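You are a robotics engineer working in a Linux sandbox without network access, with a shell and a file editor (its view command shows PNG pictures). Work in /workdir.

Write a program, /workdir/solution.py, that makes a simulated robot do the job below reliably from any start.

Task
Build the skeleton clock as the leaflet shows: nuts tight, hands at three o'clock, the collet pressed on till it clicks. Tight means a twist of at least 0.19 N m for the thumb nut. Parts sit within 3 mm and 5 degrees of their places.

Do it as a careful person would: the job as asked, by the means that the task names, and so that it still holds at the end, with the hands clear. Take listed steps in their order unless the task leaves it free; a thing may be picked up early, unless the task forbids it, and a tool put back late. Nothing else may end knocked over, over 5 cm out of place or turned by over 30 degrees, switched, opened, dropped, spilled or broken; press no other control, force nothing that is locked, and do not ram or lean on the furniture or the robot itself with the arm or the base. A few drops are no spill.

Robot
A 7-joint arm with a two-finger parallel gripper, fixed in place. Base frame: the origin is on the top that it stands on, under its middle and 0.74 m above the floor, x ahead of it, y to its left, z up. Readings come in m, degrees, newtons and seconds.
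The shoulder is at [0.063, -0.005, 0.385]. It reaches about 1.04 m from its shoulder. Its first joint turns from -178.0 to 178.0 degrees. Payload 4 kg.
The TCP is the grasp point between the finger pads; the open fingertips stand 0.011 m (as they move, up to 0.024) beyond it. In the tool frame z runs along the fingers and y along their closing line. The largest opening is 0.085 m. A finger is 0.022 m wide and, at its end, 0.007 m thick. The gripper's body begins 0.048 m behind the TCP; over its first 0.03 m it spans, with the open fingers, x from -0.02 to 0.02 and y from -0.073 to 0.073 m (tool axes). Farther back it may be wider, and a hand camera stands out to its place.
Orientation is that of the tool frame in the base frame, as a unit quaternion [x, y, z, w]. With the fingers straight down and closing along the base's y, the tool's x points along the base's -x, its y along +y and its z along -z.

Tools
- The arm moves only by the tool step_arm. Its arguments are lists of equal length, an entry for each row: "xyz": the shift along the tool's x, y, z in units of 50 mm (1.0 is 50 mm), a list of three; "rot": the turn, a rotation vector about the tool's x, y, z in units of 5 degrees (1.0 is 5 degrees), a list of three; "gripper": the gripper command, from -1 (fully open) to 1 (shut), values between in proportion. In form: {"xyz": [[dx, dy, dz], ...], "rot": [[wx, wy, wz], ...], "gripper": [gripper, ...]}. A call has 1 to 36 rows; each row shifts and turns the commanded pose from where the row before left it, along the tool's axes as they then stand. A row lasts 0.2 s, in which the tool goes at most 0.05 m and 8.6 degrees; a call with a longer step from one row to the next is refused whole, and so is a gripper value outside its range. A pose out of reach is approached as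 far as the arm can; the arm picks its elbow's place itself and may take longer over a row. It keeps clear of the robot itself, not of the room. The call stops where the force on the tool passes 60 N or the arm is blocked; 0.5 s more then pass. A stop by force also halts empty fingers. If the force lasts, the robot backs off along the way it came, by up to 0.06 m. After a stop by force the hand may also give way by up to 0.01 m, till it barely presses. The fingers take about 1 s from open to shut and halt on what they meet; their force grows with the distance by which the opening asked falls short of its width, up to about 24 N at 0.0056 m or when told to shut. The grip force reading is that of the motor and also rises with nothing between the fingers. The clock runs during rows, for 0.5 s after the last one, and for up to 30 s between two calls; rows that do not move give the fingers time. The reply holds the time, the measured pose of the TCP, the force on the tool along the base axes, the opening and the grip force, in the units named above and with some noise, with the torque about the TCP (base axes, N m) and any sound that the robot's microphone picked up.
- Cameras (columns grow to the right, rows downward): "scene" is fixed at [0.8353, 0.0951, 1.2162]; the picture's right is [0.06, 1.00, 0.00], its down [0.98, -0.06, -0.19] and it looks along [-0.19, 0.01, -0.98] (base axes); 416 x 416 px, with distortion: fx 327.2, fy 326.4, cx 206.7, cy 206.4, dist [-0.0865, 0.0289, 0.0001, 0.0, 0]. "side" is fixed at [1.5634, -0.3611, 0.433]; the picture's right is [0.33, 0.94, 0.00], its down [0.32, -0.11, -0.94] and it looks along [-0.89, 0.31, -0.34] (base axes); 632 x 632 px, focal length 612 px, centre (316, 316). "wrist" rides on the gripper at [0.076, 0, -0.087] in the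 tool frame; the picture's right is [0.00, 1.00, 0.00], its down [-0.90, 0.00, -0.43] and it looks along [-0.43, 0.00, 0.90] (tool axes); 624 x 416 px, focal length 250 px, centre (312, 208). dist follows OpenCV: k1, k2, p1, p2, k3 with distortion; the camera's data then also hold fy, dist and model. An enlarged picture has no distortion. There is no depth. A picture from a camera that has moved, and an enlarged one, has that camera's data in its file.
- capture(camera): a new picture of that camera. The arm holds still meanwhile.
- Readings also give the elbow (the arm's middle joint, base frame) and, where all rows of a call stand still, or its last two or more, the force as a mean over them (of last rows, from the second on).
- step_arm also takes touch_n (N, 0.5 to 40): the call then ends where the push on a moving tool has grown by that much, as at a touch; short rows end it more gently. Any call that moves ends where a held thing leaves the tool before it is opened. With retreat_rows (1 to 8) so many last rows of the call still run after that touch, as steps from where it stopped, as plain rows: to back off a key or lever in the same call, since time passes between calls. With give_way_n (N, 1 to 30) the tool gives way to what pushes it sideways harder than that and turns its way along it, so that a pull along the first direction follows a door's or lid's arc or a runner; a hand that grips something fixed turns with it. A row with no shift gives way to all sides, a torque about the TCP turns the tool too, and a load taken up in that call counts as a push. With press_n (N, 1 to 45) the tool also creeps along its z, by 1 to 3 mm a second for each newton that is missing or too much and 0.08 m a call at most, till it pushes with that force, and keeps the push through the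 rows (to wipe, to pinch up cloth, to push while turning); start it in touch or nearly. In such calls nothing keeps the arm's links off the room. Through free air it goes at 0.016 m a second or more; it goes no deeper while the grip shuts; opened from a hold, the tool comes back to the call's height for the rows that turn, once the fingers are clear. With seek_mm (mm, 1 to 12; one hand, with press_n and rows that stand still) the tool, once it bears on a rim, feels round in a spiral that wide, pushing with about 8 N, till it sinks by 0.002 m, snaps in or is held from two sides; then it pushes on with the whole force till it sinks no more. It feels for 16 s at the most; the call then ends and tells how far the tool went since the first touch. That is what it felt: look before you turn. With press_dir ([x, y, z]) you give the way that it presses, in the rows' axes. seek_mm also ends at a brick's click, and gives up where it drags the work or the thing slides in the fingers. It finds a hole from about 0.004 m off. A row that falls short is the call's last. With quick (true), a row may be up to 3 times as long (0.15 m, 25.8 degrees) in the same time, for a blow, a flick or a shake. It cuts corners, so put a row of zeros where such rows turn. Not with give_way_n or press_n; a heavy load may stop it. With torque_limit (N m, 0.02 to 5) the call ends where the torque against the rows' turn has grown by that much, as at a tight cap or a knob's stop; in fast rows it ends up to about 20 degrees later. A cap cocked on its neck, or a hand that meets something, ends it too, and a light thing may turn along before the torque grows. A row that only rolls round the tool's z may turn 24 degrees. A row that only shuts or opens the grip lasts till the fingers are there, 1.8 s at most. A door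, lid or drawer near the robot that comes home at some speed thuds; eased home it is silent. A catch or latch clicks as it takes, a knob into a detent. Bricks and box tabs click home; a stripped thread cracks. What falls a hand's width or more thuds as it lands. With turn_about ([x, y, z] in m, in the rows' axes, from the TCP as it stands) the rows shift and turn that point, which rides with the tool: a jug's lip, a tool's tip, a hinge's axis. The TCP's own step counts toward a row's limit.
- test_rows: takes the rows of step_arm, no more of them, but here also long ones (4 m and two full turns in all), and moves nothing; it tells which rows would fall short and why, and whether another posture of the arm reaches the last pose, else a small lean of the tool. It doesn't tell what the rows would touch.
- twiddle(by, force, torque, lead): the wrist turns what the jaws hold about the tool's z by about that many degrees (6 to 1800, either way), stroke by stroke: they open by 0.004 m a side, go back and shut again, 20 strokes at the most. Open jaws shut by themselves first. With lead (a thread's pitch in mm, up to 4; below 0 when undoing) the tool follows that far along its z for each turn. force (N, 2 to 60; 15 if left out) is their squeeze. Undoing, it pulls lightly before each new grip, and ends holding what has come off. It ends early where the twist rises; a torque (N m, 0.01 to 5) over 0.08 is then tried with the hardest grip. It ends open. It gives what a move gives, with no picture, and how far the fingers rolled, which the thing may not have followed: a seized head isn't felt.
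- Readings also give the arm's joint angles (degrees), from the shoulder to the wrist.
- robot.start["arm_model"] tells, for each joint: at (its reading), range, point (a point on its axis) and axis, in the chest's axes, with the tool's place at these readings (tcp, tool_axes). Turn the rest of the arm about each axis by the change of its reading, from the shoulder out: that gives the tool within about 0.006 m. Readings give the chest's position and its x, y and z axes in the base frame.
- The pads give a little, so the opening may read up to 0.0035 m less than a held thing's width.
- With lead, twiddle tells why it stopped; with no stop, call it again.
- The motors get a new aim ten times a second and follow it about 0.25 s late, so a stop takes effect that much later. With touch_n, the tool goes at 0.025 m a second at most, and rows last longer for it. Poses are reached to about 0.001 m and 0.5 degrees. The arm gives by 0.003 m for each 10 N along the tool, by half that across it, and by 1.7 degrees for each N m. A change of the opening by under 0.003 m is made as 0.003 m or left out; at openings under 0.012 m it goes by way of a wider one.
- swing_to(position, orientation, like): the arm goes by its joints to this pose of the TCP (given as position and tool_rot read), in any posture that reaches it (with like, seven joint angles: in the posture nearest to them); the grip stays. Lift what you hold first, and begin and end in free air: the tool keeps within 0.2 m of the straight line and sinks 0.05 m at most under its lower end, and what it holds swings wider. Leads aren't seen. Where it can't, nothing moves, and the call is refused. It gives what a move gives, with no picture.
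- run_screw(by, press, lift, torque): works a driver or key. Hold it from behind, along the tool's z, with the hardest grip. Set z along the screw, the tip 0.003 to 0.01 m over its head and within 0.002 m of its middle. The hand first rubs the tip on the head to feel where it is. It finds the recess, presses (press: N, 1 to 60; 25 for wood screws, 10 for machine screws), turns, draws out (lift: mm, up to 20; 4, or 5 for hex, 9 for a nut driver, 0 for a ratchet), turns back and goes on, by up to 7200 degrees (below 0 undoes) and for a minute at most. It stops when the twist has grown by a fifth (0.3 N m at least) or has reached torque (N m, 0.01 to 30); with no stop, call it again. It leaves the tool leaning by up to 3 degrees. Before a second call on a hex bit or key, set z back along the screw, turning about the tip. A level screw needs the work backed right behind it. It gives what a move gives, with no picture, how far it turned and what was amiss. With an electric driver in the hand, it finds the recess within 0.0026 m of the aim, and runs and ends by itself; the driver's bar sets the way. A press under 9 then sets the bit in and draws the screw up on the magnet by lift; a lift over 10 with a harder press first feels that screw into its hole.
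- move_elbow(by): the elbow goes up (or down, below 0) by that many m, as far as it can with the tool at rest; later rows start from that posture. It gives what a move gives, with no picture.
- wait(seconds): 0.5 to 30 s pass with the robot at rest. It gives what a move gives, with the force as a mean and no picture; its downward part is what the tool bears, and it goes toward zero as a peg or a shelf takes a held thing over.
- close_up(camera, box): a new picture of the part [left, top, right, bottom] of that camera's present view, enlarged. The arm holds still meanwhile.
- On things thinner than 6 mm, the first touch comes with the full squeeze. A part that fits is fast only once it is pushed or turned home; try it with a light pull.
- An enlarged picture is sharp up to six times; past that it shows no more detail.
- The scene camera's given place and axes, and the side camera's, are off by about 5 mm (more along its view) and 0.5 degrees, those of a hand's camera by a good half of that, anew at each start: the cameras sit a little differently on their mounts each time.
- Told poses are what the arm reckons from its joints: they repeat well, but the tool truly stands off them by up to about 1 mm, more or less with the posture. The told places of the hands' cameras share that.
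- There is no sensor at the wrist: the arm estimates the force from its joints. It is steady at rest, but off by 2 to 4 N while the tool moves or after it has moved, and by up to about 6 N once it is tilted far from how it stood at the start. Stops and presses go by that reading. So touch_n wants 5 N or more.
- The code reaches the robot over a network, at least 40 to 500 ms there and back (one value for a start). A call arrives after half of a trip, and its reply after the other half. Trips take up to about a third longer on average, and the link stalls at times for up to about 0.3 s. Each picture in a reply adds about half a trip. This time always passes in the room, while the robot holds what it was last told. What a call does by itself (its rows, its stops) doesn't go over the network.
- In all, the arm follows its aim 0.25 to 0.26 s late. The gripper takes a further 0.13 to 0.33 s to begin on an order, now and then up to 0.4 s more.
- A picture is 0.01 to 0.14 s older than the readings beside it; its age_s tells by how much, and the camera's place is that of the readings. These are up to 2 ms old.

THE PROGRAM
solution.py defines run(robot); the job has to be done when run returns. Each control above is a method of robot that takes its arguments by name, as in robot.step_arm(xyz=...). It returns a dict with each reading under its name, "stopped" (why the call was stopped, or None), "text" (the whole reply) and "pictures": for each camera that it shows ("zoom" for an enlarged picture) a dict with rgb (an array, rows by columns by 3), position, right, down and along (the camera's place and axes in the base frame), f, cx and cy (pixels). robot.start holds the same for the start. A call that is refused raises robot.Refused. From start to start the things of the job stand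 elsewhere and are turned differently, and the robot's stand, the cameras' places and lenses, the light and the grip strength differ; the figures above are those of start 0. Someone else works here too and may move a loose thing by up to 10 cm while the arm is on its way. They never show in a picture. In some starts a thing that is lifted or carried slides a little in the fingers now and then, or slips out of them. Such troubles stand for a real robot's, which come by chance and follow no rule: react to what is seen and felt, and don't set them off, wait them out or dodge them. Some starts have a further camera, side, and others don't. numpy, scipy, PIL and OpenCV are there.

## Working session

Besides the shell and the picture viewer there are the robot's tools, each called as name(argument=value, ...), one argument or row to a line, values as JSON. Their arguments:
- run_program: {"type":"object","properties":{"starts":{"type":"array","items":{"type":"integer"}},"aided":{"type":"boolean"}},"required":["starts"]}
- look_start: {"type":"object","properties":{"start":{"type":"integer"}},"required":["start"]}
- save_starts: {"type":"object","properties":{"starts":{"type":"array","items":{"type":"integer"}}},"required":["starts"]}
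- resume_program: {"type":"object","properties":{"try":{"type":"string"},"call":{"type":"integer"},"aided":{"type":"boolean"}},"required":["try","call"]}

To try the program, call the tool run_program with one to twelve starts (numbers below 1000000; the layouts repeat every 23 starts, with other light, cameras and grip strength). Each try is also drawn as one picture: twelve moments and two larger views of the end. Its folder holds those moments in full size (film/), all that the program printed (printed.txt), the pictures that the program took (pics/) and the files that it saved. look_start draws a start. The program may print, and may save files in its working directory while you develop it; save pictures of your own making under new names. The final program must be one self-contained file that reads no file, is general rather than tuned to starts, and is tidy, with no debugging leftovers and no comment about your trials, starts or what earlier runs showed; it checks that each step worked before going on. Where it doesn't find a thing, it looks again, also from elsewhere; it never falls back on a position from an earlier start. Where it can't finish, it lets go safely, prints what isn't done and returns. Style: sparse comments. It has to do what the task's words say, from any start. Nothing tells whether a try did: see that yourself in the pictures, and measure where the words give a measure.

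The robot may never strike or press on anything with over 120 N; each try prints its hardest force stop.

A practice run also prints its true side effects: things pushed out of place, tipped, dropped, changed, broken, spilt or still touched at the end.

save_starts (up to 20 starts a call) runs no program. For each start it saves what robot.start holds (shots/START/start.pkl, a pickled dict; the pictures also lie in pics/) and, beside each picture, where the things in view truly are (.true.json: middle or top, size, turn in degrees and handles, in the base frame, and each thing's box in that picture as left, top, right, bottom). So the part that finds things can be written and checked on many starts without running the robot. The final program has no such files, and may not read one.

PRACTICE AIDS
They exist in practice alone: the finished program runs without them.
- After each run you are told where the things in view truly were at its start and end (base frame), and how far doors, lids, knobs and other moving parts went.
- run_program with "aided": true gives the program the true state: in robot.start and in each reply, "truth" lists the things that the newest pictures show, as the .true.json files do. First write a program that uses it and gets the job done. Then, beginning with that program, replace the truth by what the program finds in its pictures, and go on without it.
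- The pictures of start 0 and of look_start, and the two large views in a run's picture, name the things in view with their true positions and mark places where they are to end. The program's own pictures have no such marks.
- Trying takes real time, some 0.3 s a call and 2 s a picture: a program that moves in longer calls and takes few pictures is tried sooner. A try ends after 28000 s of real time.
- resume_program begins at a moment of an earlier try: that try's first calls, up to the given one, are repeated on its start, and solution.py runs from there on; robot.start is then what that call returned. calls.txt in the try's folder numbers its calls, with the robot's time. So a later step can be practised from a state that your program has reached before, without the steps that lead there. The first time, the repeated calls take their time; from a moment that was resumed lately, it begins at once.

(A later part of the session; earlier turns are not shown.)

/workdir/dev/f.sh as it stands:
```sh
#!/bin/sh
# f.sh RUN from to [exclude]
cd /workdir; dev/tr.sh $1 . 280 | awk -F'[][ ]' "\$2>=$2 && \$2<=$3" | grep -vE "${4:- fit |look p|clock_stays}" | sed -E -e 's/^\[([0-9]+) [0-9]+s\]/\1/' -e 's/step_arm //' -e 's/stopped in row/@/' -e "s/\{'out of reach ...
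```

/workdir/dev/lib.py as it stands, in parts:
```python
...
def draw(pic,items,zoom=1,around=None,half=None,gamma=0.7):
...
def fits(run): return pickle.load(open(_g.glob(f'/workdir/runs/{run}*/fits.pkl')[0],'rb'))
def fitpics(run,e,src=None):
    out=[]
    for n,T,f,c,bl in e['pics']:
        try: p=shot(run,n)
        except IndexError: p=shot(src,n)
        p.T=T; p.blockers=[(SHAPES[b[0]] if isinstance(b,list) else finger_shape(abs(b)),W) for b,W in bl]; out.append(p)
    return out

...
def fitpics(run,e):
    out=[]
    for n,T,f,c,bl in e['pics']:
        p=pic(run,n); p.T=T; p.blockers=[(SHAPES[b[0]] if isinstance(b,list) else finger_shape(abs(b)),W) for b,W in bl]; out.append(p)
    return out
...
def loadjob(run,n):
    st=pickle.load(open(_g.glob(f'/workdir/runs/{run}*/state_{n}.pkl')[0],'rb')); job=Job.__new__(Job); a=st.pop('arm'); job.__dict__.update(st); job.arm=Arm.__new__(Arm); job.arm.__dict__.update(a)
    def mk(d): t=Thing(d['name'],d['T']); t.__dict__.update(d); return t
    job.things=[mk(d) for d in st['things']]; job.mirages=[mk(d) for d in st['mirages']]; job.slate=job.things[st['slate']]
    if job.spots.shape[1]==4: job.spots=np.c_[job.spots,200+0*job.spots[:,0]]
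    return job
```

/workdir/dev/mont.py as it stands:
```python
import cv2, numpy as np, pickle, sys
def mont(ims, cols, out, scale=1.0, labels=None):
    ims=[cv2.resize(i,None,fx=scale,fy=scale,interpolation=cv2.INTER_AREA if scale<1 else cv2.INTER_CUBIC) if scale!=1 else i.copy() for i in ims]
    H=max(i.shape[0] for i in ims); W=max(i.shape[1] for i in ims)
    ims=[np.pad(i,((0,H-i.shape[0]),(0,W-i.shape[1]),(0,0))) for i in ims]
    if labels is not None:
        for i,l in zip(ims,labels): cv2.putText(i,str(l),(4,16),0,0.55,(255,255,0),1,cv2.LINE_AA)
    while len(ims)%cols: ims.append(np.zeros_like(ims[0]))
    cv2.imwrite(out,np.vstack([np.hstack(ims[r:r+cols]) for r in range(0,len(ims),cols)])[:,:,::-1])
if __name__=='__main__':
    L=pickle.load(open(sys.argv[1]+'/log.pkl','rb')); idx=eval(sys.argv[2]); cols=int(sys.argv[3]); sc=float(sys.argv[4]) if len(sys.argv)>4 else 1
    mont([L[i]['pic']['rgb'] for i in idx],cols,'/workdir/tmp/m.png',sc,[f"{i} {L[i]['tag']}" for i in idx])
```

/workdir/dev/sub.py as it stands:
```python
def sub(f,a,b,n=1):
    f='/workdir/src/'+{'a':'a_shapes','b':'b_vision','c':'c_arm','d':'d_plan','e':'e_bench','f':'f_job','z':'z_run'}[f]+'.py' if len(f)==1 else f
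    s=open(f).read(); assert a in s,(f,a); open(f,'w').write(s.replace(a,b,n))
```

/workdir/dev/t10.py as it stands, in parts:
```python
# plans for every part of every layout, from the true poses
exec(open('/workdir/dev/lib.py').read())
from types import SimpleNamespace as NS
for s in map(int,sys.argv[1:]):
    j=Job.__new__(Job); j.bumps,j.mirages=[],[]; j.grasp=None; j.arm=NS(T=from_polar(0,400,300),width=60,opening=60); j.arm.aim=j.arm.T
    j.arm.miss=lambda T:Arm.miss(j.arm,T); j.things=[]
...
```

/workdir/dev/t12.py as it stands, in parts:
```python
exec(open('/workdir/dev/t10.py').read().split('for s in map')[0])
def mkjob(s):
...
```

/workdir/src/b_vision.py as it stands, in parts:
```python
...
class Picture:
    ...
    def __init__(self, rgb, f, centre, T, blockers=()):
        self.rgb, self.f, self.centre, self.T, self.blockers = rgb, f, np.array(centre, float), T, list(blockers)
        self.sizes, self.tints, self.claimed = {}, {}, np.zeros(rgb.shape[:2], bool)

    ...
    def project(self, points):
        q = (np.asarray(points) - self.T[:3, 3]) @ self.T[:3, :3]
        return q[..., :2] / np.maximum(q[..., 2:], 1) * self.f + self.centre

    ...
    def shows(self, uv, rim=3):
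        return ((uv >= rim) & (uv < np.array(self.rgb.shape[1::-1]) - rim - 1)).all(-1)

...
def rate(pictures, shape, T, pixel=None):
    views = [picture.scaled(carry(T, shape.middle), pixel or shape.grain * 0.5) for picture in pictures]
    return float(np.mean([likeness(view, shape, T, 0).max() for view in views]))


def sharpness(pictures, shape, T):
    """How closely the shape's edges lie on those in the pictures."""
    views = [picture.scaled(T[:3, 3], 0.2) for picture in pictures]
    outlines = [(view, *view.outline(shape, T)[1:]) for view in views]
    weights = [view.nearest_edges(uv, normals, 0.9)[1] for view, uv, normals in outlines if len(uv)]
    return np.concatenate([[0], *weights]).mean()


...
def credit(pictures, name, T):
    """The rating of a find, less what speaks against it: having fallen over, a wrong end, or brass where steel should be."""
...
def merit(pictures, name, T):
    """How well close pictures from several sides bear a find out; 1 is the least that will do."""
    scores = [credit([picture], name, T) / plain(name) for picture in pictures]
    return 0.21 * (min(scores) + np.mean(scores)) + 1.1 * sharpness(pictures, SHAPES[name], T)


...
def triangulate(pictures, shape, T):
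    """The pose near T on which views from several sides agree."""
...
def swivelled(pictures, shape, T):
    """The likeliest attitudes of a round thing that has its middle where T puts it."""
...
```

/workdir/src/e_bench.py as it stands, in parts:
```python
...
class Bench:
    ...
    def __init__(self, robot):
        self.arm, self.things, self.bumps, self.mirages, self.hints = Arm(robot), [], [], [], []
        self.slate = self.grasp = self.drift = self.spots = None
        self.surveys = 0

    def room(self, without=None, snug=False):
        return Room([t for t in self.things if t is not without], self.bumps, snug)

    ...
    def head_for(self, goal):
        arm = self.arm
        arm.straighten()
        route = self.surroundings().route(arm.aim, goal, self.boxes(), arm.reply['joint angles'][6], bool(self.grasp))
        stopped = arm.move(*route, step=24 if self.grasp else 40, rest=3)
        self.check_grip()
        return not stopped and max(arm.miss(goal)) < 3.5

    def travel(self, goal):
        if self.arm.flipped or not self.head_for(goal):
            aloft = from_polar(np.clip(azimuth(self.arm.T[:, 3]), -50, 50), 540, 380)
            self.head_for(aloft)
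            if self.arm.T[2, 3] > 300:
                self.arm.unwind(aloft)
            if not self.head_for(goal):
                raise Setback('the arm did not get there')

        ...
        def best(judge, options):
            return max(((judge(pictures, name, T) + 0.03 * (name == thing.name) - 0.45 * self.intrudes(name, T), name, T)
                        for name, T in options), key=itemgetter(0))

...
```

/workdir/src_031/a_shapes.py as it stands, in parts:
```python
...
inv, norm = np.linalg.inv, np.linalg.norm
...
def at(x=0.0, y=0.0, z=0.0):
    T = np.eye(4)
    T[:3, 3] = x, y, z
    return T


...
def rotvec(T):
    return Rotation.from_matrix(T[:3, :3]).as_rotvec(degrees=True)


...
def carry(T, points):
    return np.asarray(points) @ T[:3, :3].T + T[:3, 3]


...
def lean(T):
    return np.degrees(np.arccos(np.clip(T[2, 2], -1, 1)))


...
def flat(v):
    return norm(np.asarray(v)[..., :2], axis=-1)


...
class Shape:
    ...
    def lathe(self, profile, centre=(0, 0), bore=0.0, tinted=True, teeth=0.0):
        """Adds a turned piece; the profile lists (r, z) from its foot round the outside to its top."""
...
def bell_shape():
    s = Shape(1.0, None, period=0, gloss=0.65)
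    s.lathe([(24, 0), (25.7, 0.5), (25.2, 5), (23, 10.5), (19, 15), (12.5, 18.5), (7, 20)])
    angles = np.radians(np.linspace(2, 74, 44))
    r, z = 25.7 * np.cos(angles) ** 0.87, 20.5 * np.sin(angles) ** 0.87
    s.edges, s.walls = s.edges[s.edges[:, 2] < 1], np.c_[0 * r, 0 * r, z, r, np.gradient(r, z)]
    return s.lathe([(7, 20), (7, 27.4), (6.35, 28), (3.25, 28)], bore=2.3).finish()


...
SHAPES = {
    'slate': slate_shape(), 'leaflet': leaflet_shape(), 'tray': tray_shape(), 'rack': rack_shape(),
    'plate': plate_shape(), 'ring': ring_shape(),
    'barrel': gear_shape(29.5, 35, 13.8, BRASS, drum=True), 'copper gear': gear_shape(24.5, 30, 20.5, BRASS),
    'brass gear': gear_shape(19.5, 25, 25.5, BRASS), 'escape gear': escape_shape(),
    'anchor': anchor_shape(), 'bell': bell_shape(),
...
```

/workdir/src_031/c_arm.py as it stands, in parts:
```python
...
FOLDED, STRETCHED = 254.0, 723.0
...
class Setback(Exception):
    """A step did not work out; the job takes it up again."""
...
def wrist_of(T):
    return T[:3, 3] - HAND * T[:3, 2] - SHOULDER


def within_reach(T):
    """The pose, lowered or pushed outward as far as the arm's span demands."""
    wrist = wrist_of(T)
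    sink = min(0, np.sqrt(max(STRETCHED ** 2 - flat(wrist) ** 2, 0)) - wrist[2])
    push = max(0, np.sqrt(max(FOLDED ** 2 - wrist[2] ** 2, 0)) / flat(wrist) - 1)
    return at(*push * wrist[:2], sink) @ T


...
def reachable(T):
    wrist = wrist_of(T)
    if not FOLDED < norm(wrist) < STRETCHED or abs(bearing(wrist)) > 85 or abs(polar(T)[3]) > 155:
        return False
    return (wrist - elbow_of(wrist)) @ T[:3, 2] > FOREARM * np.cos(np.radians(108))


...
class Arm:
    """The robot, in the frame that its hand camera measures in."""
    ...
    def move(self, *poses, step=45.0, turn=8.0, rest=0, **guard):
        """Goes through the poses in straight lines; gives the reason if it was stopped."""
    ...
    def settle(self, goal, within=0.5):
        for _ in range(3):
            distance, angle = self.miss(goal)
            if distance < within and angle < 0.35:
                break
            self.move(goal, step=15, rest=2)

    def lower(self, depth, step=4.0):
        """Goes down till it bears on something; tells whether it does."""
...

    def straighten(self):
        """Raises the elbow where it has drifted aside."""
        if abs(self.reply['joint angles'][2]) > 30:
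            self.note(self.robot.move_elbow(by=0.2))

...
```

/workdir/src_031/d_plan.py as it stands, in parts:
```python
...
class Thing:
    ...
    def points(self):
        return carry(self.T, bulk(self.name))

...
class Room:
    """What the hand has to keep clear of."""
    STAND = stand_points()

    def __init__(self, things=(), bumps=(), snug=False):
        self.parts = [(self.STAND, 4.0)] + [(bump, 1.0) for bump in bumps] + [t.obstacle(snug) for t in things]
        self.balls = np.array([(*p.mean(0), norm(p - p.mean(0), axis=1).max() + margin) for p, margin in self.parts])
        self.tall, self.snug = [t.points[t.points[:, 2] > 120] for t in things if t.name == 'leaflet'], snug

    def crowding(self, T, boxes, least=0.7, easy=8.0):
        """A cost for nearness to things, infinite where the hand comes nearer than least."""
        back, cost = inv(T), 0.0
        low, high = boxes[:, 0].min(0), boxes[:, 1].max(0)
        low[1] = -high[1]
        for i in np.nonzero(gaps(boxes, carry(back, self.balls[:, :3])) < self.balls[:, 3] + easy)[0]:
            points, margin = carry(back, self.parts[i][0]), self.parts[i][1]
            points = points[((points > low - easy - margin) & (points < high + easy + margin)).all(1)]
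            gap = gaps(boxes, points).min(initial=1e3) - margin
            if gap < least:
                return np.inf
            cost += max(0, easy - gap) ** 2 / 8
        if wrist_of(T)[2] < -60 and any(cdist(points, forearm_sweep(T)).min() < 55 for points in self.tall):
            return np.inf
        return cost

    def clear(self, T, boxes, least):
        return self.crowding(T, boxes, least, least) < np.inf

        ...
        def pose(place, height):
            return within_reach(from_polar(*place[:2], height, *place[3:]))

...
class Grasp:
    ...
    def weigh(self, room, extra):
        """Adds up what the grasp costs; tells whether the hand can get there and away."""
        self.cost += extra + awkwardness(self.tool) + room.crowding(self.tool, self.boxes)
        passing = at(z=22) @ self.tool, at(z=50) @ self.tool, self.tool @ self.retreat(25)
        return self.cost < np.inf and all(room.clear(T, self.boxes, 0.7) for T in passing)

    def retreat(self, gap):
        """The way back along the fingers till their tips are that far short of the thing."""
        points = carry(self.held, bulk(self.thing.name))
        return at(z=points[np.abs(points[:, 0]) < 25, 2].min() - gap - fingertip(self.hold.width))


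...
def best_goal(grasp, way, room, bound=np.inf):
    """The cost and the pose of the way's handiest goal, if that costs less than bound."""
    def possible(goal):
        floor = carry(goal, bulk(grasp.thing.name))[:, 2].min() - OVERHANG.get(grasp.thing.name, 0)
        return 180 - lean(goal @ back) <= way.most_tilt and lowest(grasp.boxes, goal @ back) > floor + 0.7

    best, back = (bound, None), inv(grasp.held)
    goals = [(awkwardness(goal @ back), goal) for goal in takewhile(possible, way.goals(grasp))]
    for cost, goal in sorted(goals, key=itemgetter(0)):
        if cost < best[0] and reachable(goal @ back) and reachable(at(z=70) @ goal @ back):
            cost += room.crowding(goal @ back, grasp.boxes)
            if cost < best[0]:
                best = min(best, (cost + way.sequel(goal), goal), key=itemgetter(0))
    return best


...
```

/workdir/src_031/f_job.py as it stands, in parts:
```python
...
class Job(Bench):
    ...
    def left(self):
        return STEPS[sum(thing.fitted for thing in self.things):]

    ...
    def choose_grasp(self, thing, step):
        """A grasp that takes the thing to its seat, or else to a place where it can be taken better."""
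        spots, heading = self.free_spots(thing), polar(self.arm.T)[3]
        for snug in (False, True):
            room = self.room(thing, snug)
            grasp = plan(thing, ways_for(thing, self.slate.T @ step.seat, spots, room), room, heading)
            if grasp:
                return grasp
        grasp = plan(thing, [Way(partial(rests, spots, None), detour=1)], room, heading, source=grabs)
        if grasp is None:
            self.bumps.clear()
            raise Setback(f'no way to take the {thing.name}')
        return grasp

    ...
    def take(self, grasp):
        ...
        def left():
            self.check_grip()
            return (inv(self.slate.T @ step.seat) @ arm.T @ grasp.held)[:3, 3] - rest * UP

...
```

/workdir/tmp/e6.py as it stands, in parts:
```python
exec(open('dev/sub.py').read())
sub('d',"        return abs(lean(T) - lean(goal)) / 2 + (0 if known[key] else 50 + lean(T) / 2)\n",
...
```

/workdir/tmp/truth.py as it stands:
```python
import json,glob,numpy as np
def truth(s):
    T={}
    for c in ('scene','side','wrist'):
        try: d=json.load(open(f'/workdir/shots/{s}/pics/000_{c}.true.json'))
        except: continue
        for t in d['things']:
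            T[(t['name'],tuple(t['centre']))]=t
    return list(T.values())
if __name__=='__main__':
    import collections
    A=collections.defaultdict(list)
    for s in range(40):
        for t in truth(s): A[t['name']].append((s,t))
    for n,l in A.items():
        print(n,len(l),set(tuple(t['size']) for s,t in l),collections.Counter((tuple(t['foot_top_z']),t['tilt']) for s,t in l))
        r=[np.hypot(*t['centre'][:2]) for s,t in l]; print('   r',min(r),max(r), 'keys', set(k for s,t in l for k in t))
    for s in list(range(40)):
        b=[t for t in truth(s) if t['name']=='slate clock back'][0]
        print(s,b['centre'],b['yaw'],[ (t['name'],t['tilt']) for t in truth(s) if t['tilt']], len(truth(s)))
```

View /workdir/tmp/m.png

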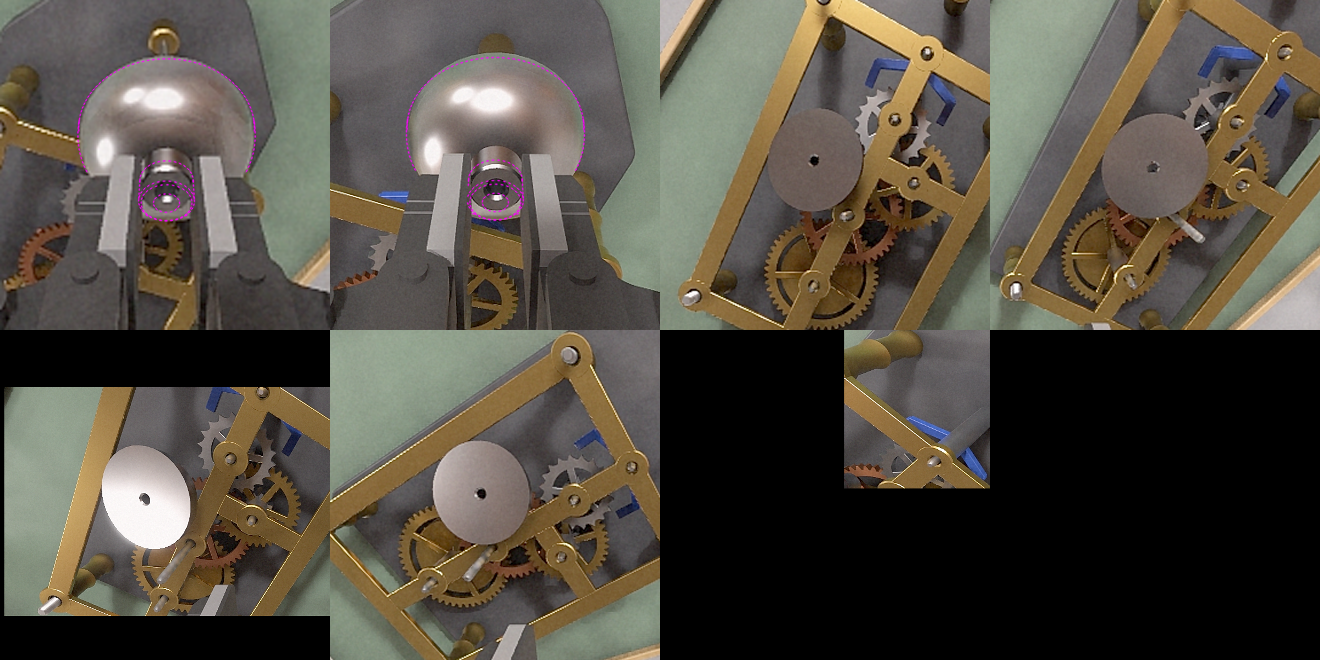

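```bash
cd /workdir; cat > /tmp/e.py <<'E'
exec(open('dev/sub.py').read())
sub('d','''        return self.cost < np.inf and all(room.clear(T, self.boxes, 0.7) for T in passing)''','''        return self.cost < np.inf and all(reachable(T) and room.clear(T, self.boxes, 0.7) for T in passing)''')
sub('d','''        passing = at(z=22) @ self.tool, at(z=50) @ self.tool, self.tool @ self.retreat(25)
''','''        passing = at(z=22) @ self.tool, within_reach(at(z=50) @ self.tool), self.tool @ self.retreat(25)
''')
sub('d','''        if cost < best[0] and reachable(goal @ back) and reachable(at(z=70) @ goal @ back):
            cost += room.crowding(goal @ back, grasp.boxes)
''','''        tool = goal @ back
        if cost < best[0] and all(map(reachable, (tool, at(z=70) @ tool, tool @ at(z=-45)))):
            cost += room.crowding(tool, grasp.boxes)
''')
sub('c','''    sink = min(0, np.sqrt(max(STRETCHED ** 2 - flat(wrist) ** 2, 0)) - wrist[2])
    push = max(0, np.sqrt(max(FOLDED ** 2 - wrist[2] ** 2, 0)) / flat(wrist) - 1)
''','''    sink = min(0, np.sqrt(max((STRETCHED - 0.1) ** 2 - flat(wrist) ** 2, 0)) - wrist[2])
    push = max(0, np.sqrt(max((FOLDED + 0.1) ** 2 - wrist[2] ** 2, 0)) / flat(wrist) - 1)
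''')
sub('c','''    def straighten(self):''','''    def back_off(self):
        """Goes up and toward the middle of the arm's span."""
        wrist = wrist_of(self.T)
        self.move(at(*np.clip((450 - norm(wrist)) / 2, -40, 80) * wrist[:2] / flat(wrist), 45) @ self.T, step=20)

    def straighten(self):''')
sub('e','''        if self.arm.flipped or not self.head_for(goal):
            aloft''','''        if self.arm.flipped or not self.head_for(goal):
            self.arm.back_off()
            aloft''')
sub('e','''                raise Setback('the arm did not get there')''','''                self.barred.append(goal)
                raise Setback('the arm did not get there')''')
sub('e','''        self.arm, self.things, self.bumps, self.mirages, self.hints = Arm(robot), [], [], [], []
''','''        self.arm, self.things, self.mirages, self.hints = Arm(robot), [], [], []
        self.bumps, self.barred = [], []
''')
sub('e','if t is not without], self.bumps, snug)','if t is not without], self.bumps, self.barred, snug)')
sub('d','''    """What the hand has to keep clear of."""''','''    """What the hand has to keep clear of: things, points that it has bumped into, and poses that it could not take."""''')
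sub('d','''    def __init__(self, things=(), bumps=(), snug=False):
''','''    def __init__(self, things=(), bumps=(), barred=(), snug=False):
        self.barred, self.snug = barred, snug
''')
sub('d','''        self.tall, self.snug = [t.points[t.points[:, 2] > 120] for t in things if t.name == 'leaflet'], snug
''','''        self.tall = [t.points[t.points[:, 2] > 120] for t in things if t.name == 'leaflet']
''')
sub('d','''        back, cost = inv(T), 0.0
''','''        back, cost = inv(T), 0.0
        if any(norm(T[:3, 3] - pose[:3, 3]) < 30 and norm(rotvec(back @ pose)) < 13 for pose in self.barred):
            return np.inf
''')
sub('f','''            self.bumps.clear()
            raise Setback(f'no way''','''            self.bumps, self.barred = [], []
            raise Setback(f'no way''')
sub('f','''        self.bumps.clear()
''','''        self.bumps, self.barred = [], []
''')
sub('f','''        for _ in range(3):
            if flat(left()) > 4.7:
                break
            arm.lower(left()[2] + 1.5)
            if left()[2] < 2:
                return
''','''        slack = min(6, 0.4 * (step.top - step.seat[2, 3] - rest))
        for enough in (2, slack, slack):
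            if flat(left()) > 4.7:
                break
            arm.lower(left()[2] + 1.5)
            if left()[2] < enough:
                return
''')
sub('a','s.lathe([(24, 0), (25.7, 0.5)','s.lathe([(2.5, 0), (24, 0), (25.7, 0.5)')
sub('dev/lib.py',"    if job.spots.shape","    job.barred=[]\n    if job.spots.shape")
sub('dev/t10.py','j.bumps,j.mirages=[],[]','j.bumps,j.mirages,j.barred=[],[],[]')
E
python3 /tmp/e.py; dev/f.sh 031_start34 316 324 'step_arm|look p|clock_stays|fallen_near|fit attempt' 170 | head -20;  cat > /tmp/v.py <<'E'
exec(open('/workdir/dev/lib.py').read())
run='031_start34'; L=fits(run); sh=SHAPES['bell']; P={}
for e in L:
    if e['pics'][-1][0]>325: P.setdefault(e['pics'][-1][0],e)
ns=sorted(P)[:14]; ps=[fitpics(run,P[n])[-1] for n in ns]; mid=np.array([543,-41,66.])
ps=[(n,p) for n,p in zip(ns,ps) if p.shows(p.project(mid),60)]; print([n for n,_ in ps]); ps=[p for _,p in ps][:2]
ims=[]
for T in swivelled(ps,sh,at(*mid-sh.middle)):
    U=triangulate(ps,sh,T); print(carry(U,sh.middle),'lean %.0f'%lean(U),'merit %.2f'%merit(ps,'bell',U),['%.2f %.2f'%(rate([p],sh,U),credit([p],'bell',U)) for p in ps],'%.2f'%sharpness(ps,sh,U))
    ims+=[draw(p,[(sh,U)],200,mid,45) for p in ps]
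mont(ims,8,'/workdir/tmp/m.png',1,['']*len(ims))
E
python3 /tmp/v.py
```

```text
[329, 331, 333, 347]
[542.39 -39.21  62.81] lean 163 merit 0.84 ['0.79 0.60', '0.54 0.25'] 0.37
[543.21 -38.99  65.58] lean 156 merit 0.70 ['0.65 0.49', '0.58 0.25'] 0.28
[542.83 -38.66  66.35] lean 154 merit 0.47 ['0.55 0.38', '0.44 0.07'] 0.25
[542.17 -39.09  63.05] lean 165 merit 0.64 ['0.84 0.63', '0.38 0.10'] 0.32
```

View /workdir/tmp/m.png

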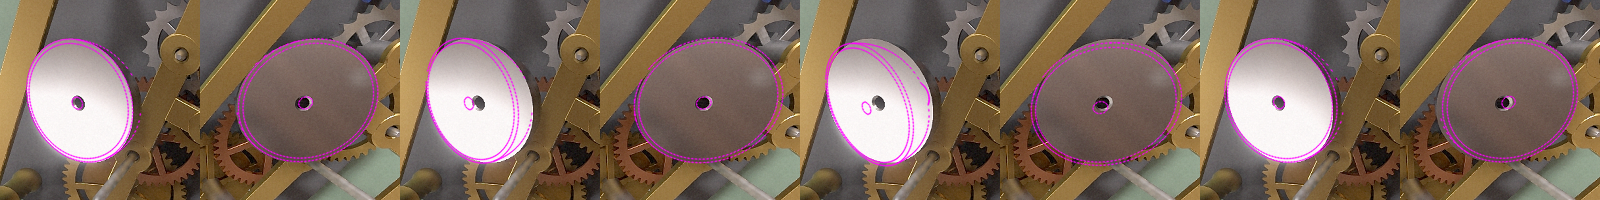

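```bash
cd /workdir; ls; wc -l src/*.py; cat dev/build.sh; ls runs | tail -20
```

```text
dev
pics
runs
shots
solution.py
src
src_028
src_029
src_030
src_031
start0
tmp
   375 src/a_shapes.py
   499 src/b_vision.py
   243 src/c_arm.py
   340 src/d_plan.py
   403 src/e_bench.py
   306 src/f_job.py
     8 src/z_run.py
  2174 total
#!/bin/sh
# build.sh '{"state":...}'  -> development build;  build.sh final -> plain build
cd /workdir; cat src/[a-z]_*.py > solution.py
if [ "$1" != final ]; then cat dev/tail.py >> solution.py; echo "${1:-{\}}" > dev/opt.json; fi
python3 -c "import ast;ast.parse(open('solution.py').read())"; wc -l solution.py
029_start27
029_start6
029_start8
029_start9
030_start12
030_start16
030_start19
030_start27
030_start34
030_start40
030_start45
030_start82
031_start12
031_start27
031_start34
031_start36
031_start38
031_start44
031_start56
031_start82
```

```bash
cd /workdir; cat src/a_shapes.py
```

```text
"""Builds the skeleton clock. Lengths are in mm, angles in degrees, poses are 4x4 matrices."""
from collections import Counter, namedtuple
from contextlib import suppress
from functools import cached_property, lru_cache, partial
from itertools import islice, product, takewhile
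from operator import itemgetter

import cv2
import numpy as np
from scipy.spatial import ConvexHull
from scipy.spatial.distance import cdist
from scipy.spatial.transform import Rotation

cv2.setNumThreads(1)
inv, norm = np.linalg.inv, np.linalg.norm
UP = np.array([0.0, 0.0, 1.0])


# ---------------------------------------------------------------- poses

def at(x=0.0, y=0.0, z=0.0):
    T = np.eye(4)
    T[:3, 3] = x, y, z
    return T


def frame(R, p=(0, 0, 0)):
    T = at(*p)
    T[:3, :3] = R
    return T


def hinge(i, j, angle):
    T, c, s = np.eye(4), np.cos(np.radians(angle)), np.sin(np.radians(angle))
    T[i, i], T[i, j], T[j, i], T[j, j] = c, -s, s, c
    return T


def rx(angle):
    return hinge(1, 2, angle)


def ry(angle):
    return hinge(2, 0, angle)


def rz(angle):
    return hinge(0, 1, angle)


def rotor(vector):
    return frame(Rotation.from_rotvec(vector, degrees=True).as_matrix())


def rotvec(T):
    return Rotation.from_matrix(T[:3, :3]).as_rotvec(degrees=True)


def swing(a, b):
    """The least turn that takes direction a to direction b."""
    a, b = a / (norm(a) + 1e-12), b / (norm(b) + 1e-12)
    K = np.outer(b, a) - np.outer(a, b)
    return frame(np.eye(3) + K + K @ K / (1 + a @ b + 1e-12))


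def carry(T, points):
    return np.asarray(points) @ T[:3, :3].T + T[:3, 3]


def wrap(angle, period=360):
    return (angle + period / 2) % period - period / 2


def bearing(v):
    return np.degrees(np.arctan2(v[1], v[0]))


def lean(T):
    return np.degrees(np.arccos(np.clip(T[2, 2], -1, 1)))


def yaw(T):
    return bearing((T[0, 0] + T[1, 1], T[1, 0] - T[0, 1]))


def levelled(T):
    return at(*T[:3, 3]) @ rz(yaw(T))


def midway(A, B):
    return at(*(B[:3, 3] - A[:3, 3]) / 2) @ A @ rotor(rotvec(inv(A) @ B) / 2)


def flat(v):
    return norm(np.asarray(v)[..., :2], axis=-1)


def spaced(a, b, gap, least=1):
    n = max(least, round(norm(np.subtract(b, a)) / gap))
    return a + np.outer((np.arange(n) + 0.5) / n, np.subtract(b, a))


def circle(n):
    angles = (np.arange(n) + 0.5) * 2 * np.pi / n
    return np.c_[np.cos(angles), np.sin(angles), np.zeros(n)]


# ---------------------------------------------------------------- shapes

class Shape:
    """A body of turned and extruded pieces: its edges, its bulk and points on its skin.

    grain is the size of a pixel at which it is searched for, tint weighs log(r, g, b) so that
    its tinted pieces stand out, and period is the turn about z after which it looks the same.
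    Plain steel has no tint; gloss is the share of it that may mirror the colours around.
    """
    SKIN = 0.12

    def __init__(self, grain, tint, period=360, pitch=1.4, gloss=0.2):
        self.grain, self.tint, self.period, self.pitch, self.gloss = grain, tint, period, pitch, gloss
        self.edges, self.walls, self.cloud = np.zeros((0, 8)), np.zeros((0, 5)), np.zeros((0, 4))
        self.tubes, self.blocks = np.zeros((0, 6)), []

    def add_edges(self, points, tangents, pixels=(0, 99)):
        """pixels is the range of pixel sizes at which these edges show."""
        rows = np.c_[points, np.broadcast_to(tangents, points.shape), np.tile(pixels, (len(points), 1))]
        self.edges = np.r_[self.edges, rows]

    def add_loop(self, corners, pixels=(0, 99)):
        for a, b in zip(corners, np.roll(corners, -1, 0)):
            self.add_edges(spaced(a, b, self.pitch), (b - a) / norm(b - a), pixels)

    def add_skin(self, points, tinted):
        self.cloud = np.r_[self.cloud, np.c_[points, np.full(len(points), tinted)]]

    def lathe(self, profile, centre=(0, 0), bore=0.0, tinted=True, teeth=0.0):
        """Adds a turned piece; the profile lists (r, z) from its foot round the outside to its top."""
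        e, widest = self.SKIN, max(r for r, z in profile)
        for r, z in profile:
            if r:
                ring = circle(max(12, round(2 * np.pi * r / self.pitch)))
                self.add_edges(ring * r + (*centre, z), np.cross(UP, ring), (teeth * (r == widest), r / 2.5))
        for (r0, z0), (r1, z1) in zip(profile, profile[1:]):
            for r, z in np.r_[[(r1, z1)], spaced((r0, z0), (r1, z1), self.pitch)]:
                self.add_skin(circle(max(4, round(6 * r / self.pitch))) * r + (*centre, z), tinted)
            if z1 - z0 > 1:
                self.tubes = np.r_[self.tubes, [(*centre, bore and bore + e, min(r0, r1) - e, z0 + e, z1 - e)]]
                if not teeth:
                    heights = spaced((r0, z0), (r1, z1), self.pitch, least=3)
                    self.walls = np.r_[self.walls, [(*centre, z, r, (r1 - r0) / (z1 - z0)) for r, z in heights]]
        return self

    def block(self, outline, z0, z1):
        """Adds the bulk of a convex outline that runs anticlockwise."""
        sides = np.roll(outline, -1, 0) - outline
        out = np.c_[sides[:, 1], -sides[:, 0]] / norm(sides, axis=1)[:, None]
        normals = np.r_[np.c_[out, np.zeros(len(out))], [UP, -UP]]
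        self.blocks.append((normals, np.r_[(out * outline).sum(1), z1, -z0] - self.SKIN))
        return normals[:-2, :2], (out * outline).sum(1)

    def slab(self, outline, z0, z1, tinted=True, seams=()):
        outline = np.array(outline, float)
        normals, offsets = self.block(outline, z0, z1)
        gap = self.pitch
        for i, (a, b) in enumerate(zip(outline, np.roll(outline, -1, 0))):
            for z in (z0, z1):
                self.add_skin(np.r_[[(*a, z)], spaced((*a, z), (*b, z), gap)], tinted)
                if i not in seams:
                    self.add_edges(spaced((*a, z), (*b, z), self.pitch), (*(b - a) / norm(b - a), 0))
        grid = np.mgrid[tuple(slice(a, b, gap) for a, b in zip(outline.min(0), outline.max(0)))].reshape(2, -1).T
        grid = grid[(grid @ normals.T < offsets).all(1)]
        self.add_skin(np.c_[grid, np.full(len(grid), z1)], tinted)
        return self

    def bar(self, a, b, half, z0, z1, tinted=True, seams=(1, 3)):
        a, b = np.array(a, float), np.array(b, float)
        side = np.array([b[1] - a[1], a[0] - b[0]]) * half / norm(b - a)
        return self.slab([a + side, b + side, b - side, a - side], z0, z1, tinted, seams)

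    def finish(self):
        """Drops the edges that are buried where two pieces join."""
        P, e = self.edges[:, :3], 3 * self.SKIN
        x, y, inner, outer, z0, z1 = self.tubes.T
        r = np.hypot(P[:, :1] - x, P[:, 1:2] - y)
        level = (P[:, 2:] > z0 - e) & (P[:, 2:] < z1 + e)
        joined = (level & (r > inner + e) & (r < outer - e) & (r > 0.8 * outer)).any(1)
        for normals, offsets in self.blocks:
            slack = P @ normals.T - offsets
            joined |= (slack[:, :-2] < -e).all(1) & (slack[:, -2:] < e).all(1) & ~self.in_bore(r, level)
        self.edges = self.edges[~joined]
        low, high = self.cloud[:, :3].min(0), self.cloud[:, :3].max(0)
        self.middle, self.painted = (low + high) / 2, self.cloud[self.cloud[:, 3] >= bool(self.tint), :3]
        self.radius = norm(self.cloud[:, :3] - self.middle, axis=1).max()
        return self

    def in_bore(self, r, level):
        return (level & (self.tubes[:, 2] > 0) & (r < self.tubes[:, 2] + 1.2)).any(1)

    def outline(self, eye, pixel):
        """The points and tangents of the edges and silhouettes that show from eye at that pixel size."""
        stride = max(1, round(1.6 * pixel / self.pitch))
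        walls = self.walls[self.walls[:, 3] > 2.5 * pixel][::stride]
        edges = self.edges[(self.edges[:, 6] <= pixel) & (pixel < self.edges[:, 7])][::stride]
        x, y, z, r, slope = walls.T
        cosine = (r + slope * (eye[2] - z)) / np.hypot(eye[0] - x, eye[1] - y)
        spread, toward = np.arccos(np.clip(cosine, -1, 1)), np.arctan2(eye[1] - y, eye[0] - x)
        keep = np.tile(np.abs(cosine) < 0.97, 2)
        angle = np.r_[toward + spread, toward - spread][keep]
        x, y, z, r, slope = np.tile(walls, (2, 1))[keep].T
        rim = np.c_[x + r * np.cos(angle), y + r * np.sin(angle), z]
        along = np.cross(np.c_[np.cos(angle), np.sin(angle), -slope], rim - eye)
        points = np.r_[edges[:, :3], rim]
        tangents = np.r_[edges[:, 3:6], along / norm(along, axis=1)[:, None]]
        shown = ~self.hides(points, eye, pixel)
        return points[shown], tangents[shown]

    def hides(self, P, eye, pixel=0.0):
        D = eye - P + 1e-9
        x, y, inner, outer, z0, z1 = self.tubes[self.tubes[:, 3] > 2 * pixel].T
        qx, qy, dx, dy = P[:, :1] - x, P[:, 1:2] - y, D[:, :1], D[:, 1:2]
        a, b, c = dx * dx + dy * dy, qx * dx + qy * dy, qx * qx + qy * qy
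        root = np.sqrt(np.maximum(b * b - a * (c - outer ** 2), 0))
        t0, t1 = (z0 - P[:, 2:]) / D[:, 2:], (z1 - P[:, 2:]) / D[:, 2:]
        lo = np.maximum(np.maximum(np.minimum(t0, t1), 0), (-b - root) / a)
        hi = np.minimum(np.minimum(np.maximum(t0, t1), 1), (-b + root) / a)
        hidden = ((lo < hi) & (np.maximum((a * lo + 2 * b) * lo, (a * hi + 2 * b) * hi) + c > inner ** 2)).any(1)
        for normals, offsets in self.blocks:
            rate = normals @ D.T + 1e-12
            t = (offsets[:, None] - normals @ P.T) / rate
            hidden |= np.where(rate < 0, t, 0).max(0, initial=0) < np.where(rate > 0, t, 1).min(0, initial=1)
        return hidden


# ---------------------------------------------------------------- the kit

BRASS, BLUE, GREY = (1.0, 0, -1.0), (-1.0, 0, 1.0), (2.0, -4.0, 2.0)
DARK, WHITE = (-0.55,) * 3, (0.8,) * 3
STUDS = [(-58, 90), (58, 90), (-58, -80), (58, -80)]
CENTRE, BARREL, THIRD, ESCAPE, ANCHOR, POST = (0, 0), (0, -44), (23.8, 30.6), (0, 54.8), (0, 90), (0, 140)
SLATE_TOP, PLATE_TOP, TRAY_TOP, PLATE_REST, COLLET_TOP = 16.0, 68.0, 9.0, 21.0, 13.2
TRAY, GEAR_PERIOD = np.array([140, 160]), 72


def sleeve(r, height, mouth=3.1, bevel=0.6):
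    return [(mouth, 0), (r - bevel, 0), (r, bevel), (r, height - bevel), (r - bevel, height), (mouth, height)]


def washer(inner, outer, z0, z1):
    return [(inner, z0), (outer, z0), (outer, z1), (inner, z1)]


def slate_shape():
    s = Shape(7.0, DARK, pitch=2.5)
    right = [(75.5, -99.2), (75.5, 113), (33.4, 167.8), (20.6, 172.6)]
    s.slab(right + [(-x, y) for x, y in right[::-1]], 0, 15.1)
    for spot in STUDS:
        s.lathe([(2.8, 16), (2.8, 67.5)], spot, tinted=False)
        s.lathe([(2.95, 67.5), (2.95, 78), (2, 79)], spot, tinted=False)
    for spot, top in ((CENTRE, 108), (BARREL, 77), (THIRD, 71), (ESCAPE, 71), (ANCHOR, 71), (POST, 68)):
        s.lathe([(1.95, 16), (1.95, top - 1.7), (1, top)], spot, tinted=False)
    return s.lathe([(7.3, 16), (7.3, 34), (0, 34)], POST, tinted=False).finish()


def gear_shape(inner, outer, z, tint, drum=False):
    s = Shape(1.2, tint, GEAR_PERIOD).lathe(sleeve(6, 47), bore=2.3, tinted=False)
    s.lathe(washer(inner, outer + 0.7, z, z + 3), bore=inner, teeth=0.7)
    for angle in range(0, 360, GEAR_PERIOD):
        s.bar(*carry(rz(angle), [(6, 0, 0), (inner, 0, 0)])[:, :2], 1.8, z, z + 3)
    if drum:
        return s.lathe(washer(0, 26.8, 1.3, 13.3)).finish()
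    return s.lathe(washer(0, 8.5, z - 7.5, z - 1), tinted=False, teeth=99).finish()


def escape_shape():
    s = gear_shape(14.6, 20, 30.5, None)
    tooth = [(16, 19.5), (23, 19.6), (30, 22), (34, 19.5)]
    for angle, z in product(range(0, 360, 18), (30.3, 33.8)):
        corners = [carry(rz(angle + a), (r, 0, z)) for a, r in tooth]
        for a, b in zip(corners, corners[1:]):
            s.add_edges(spaced(a, b, s.pitch), (b - a) / norm(b - a), (0, 0.7))
    return s


def anchor_shape():
    s = Shape(1.2, BLUE).lathe(sleeve(6, 47), bore=2.3, tinted=False)
    for side in (-1, 1):
        s.bar((side * 5, -2), (side * 22.7, -8.8), 2.35, 30.5, 33.5)
        s.bar((side * 22.7, -6.8), (side * 22.4, -21.6), 2.3, 30.5, 33.5, seams=(3,))
    return s.finish()


def hand_shape(root, wide, half, tip):
    s = Shape(1.2, BLUE).lathe(sleeve(7, 10), bore=2.3).bar((0, 6.5), (0, root + 2), 1.8, 0, 1.5)
    return s.slab([(0, root), (half, wide), (0, tip), (-half, wide)], 0, 1.5).finish()


def ring_shape():
    s = Shape(3.3, WHITE, pitch=2.0).lathe(washer(50.7, 69, 7.4, 10.5), bore=50.7)
    s.lathe(sleeve(9, 10.2), bore=2.3, tinted=False).lathe(sleeve(7.5, 10.2), BARREL, 2.3, tinted=False)
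    for a, b in (((8.5, 0), (50.7, 0)), ((-8.5, 0), (-50.7, 0)), ((0, -8.5), (0, -37))):
        s.bar(a, b, 3, 7.5, 9.5, tinted=False)
    return s.finish()


def plate_shape():
    s = Shape(3.3, BRASS, pitch=2.0)
    for spot in STUDS:
        s.lathe(washer(4.1, 9, 0, 4), spot, 3.4)
    for spot in (CENTRE, BARREL, THIRD, ESCAPE, ANCHOR):
        s.lathe(washer(2.8, 8.5, 0, 4), spot, 2.6)
    a, b, c, d = STUDS
    for ends in ((a, b), (c, d), (a, c), (b, d)):
        s.bar(*ends, 5.6, 0, 4)
    return s.bar((0, -80), ANCHOR, 6, 0, 4).bar((0, 30.6), (58, 30.6), 6, 0, 4).finish()


def pillar_shape():
    half = [(4.2, 0), (7.9, 0), (7.9, 5.1), (6.4, 5.3), (6.4, 19.8), (7.9, 24)]
    s = Shape(1.0, BRASS, period=0).lathe(half + [(r, 48 - z) for r, z in half[-2::-1]], bore=3.35)
    s.edges = s.edges[np.abs(flat(s.edges) - 6.4) > 0.1]
    return s.finish()


def nut_shape():
    profile = [(3.1, 1), (4.1, 0), (6.1, 0), (6.7, 0.6), *washer(6.7, 12.4, 3, 11.1), (6.1, 11.7), (4.1, 11.7), (3.1, 10.7)]
    return Shape(1.0, BRASS, period=0, pitch=1.0).lathe(profile, bore=3.1).finish()


def bell_shape():
    s = Shape(1.0, None, period=0, gloss=0.65)
    s.lathe([(2.5, 0), (24, 0), (25.7, 0.5), (25.2, 5), (23, 10.5), (19, 15), (12.5, 18.5), (7, 20)])
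    angles = np.radians(np.linspace(2, 74, 44))
    r, z = 25.7 * np.cos(angles) ** 0.87, 20.5 * np.sin(angles) ** 0.87
    s.edges, s.walls = s.edges[s.edges[:, 2] < 1], np.c_[0 * r, 0 * r, z, r, np.gradient(r, z)]
    return s.lathe([(7, 20), (7, 27.4), (6.35, 28), (3.25, 28)], bore=2.3).finish()


def collet_shape():
    profile = [(3.1, 0), (6.3, 0), (6.9, 0.6), (6.9, 9.2), (6.2, 12.2), (0, COLLET_TOP)]
    return Shape(0.8, BRASS, period=0, pitch=1.0).lathe(profile).finish()


def tray_shape():
    s = Shape(8.0, GREY, period=180, pitch=4.0)
    corners = np.array([(1, -1), (1, 1), (-1, 1), (-1, -1)])
    s.add_loop(np.c_[corners * (TRAY - 6), np.full(4, TRAY_TOP + 0.4)], (0, 3))
    return s.slab(corners * TRAY, 0, TRAY_TOP).finish()


def rack_shape():
    s = Shape(3.3, BRASS, period=180, pitch=2.0)
    for y in (-63, 71):
        s.bar((-72.5, y), (72.5, y), 4, TRAY_TOP, PLATE_REST, seams=())
    return s.finish()


def leaflet_shape():
    s = Shape(12.0, WHITE, pitch=9.0)
    corners = carry(rx(60), [(-214, 0, 0), (214, 0, 0), (214, 304, 0), (-214, 304, 0)])
    s.add_loop(corners)
    for start in np.linspace(corners[0], corners[3], 36):
        s.add_skin(np.linspace(start, start + (428, 0, 0), 50), True)
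    return s.finish()


SHAPES = {
    'slate': slate_shape(), 'leaflet': leaflet_shape(), 'tray': tray_shape(), 'rack': rack_shape(),
    'plate': plate_shape(), 'ring': ring_shape(),
    'barrel': gear_shape(29.5, 35, 13.8, BRASS, drum=True), 'copper gear': gear_shape(24.5, 30, 20.5, BRASS),
    'brass gear': gear_shape(19.5, 25, 25.5, BRASS), 'escape gear': escape_shape(),
    'anchor': anchor_shape(), 'bell': bell_shape(),
    'hour hand': hand_shape(20.9, 27, 6.5, 38), 'minute hand': hand_shape(42.8, 48.9, 3.9, 60),
    'pillar': pillar_shape(), 'nut': nut_shape(), 'collet': collet_shape(),
    'peg': Shape(0.6, None, period=0, pitch=0.7).lathe([(1.9, 0), (1.9, 12.5), (1, 14)]).finish(),
}
```

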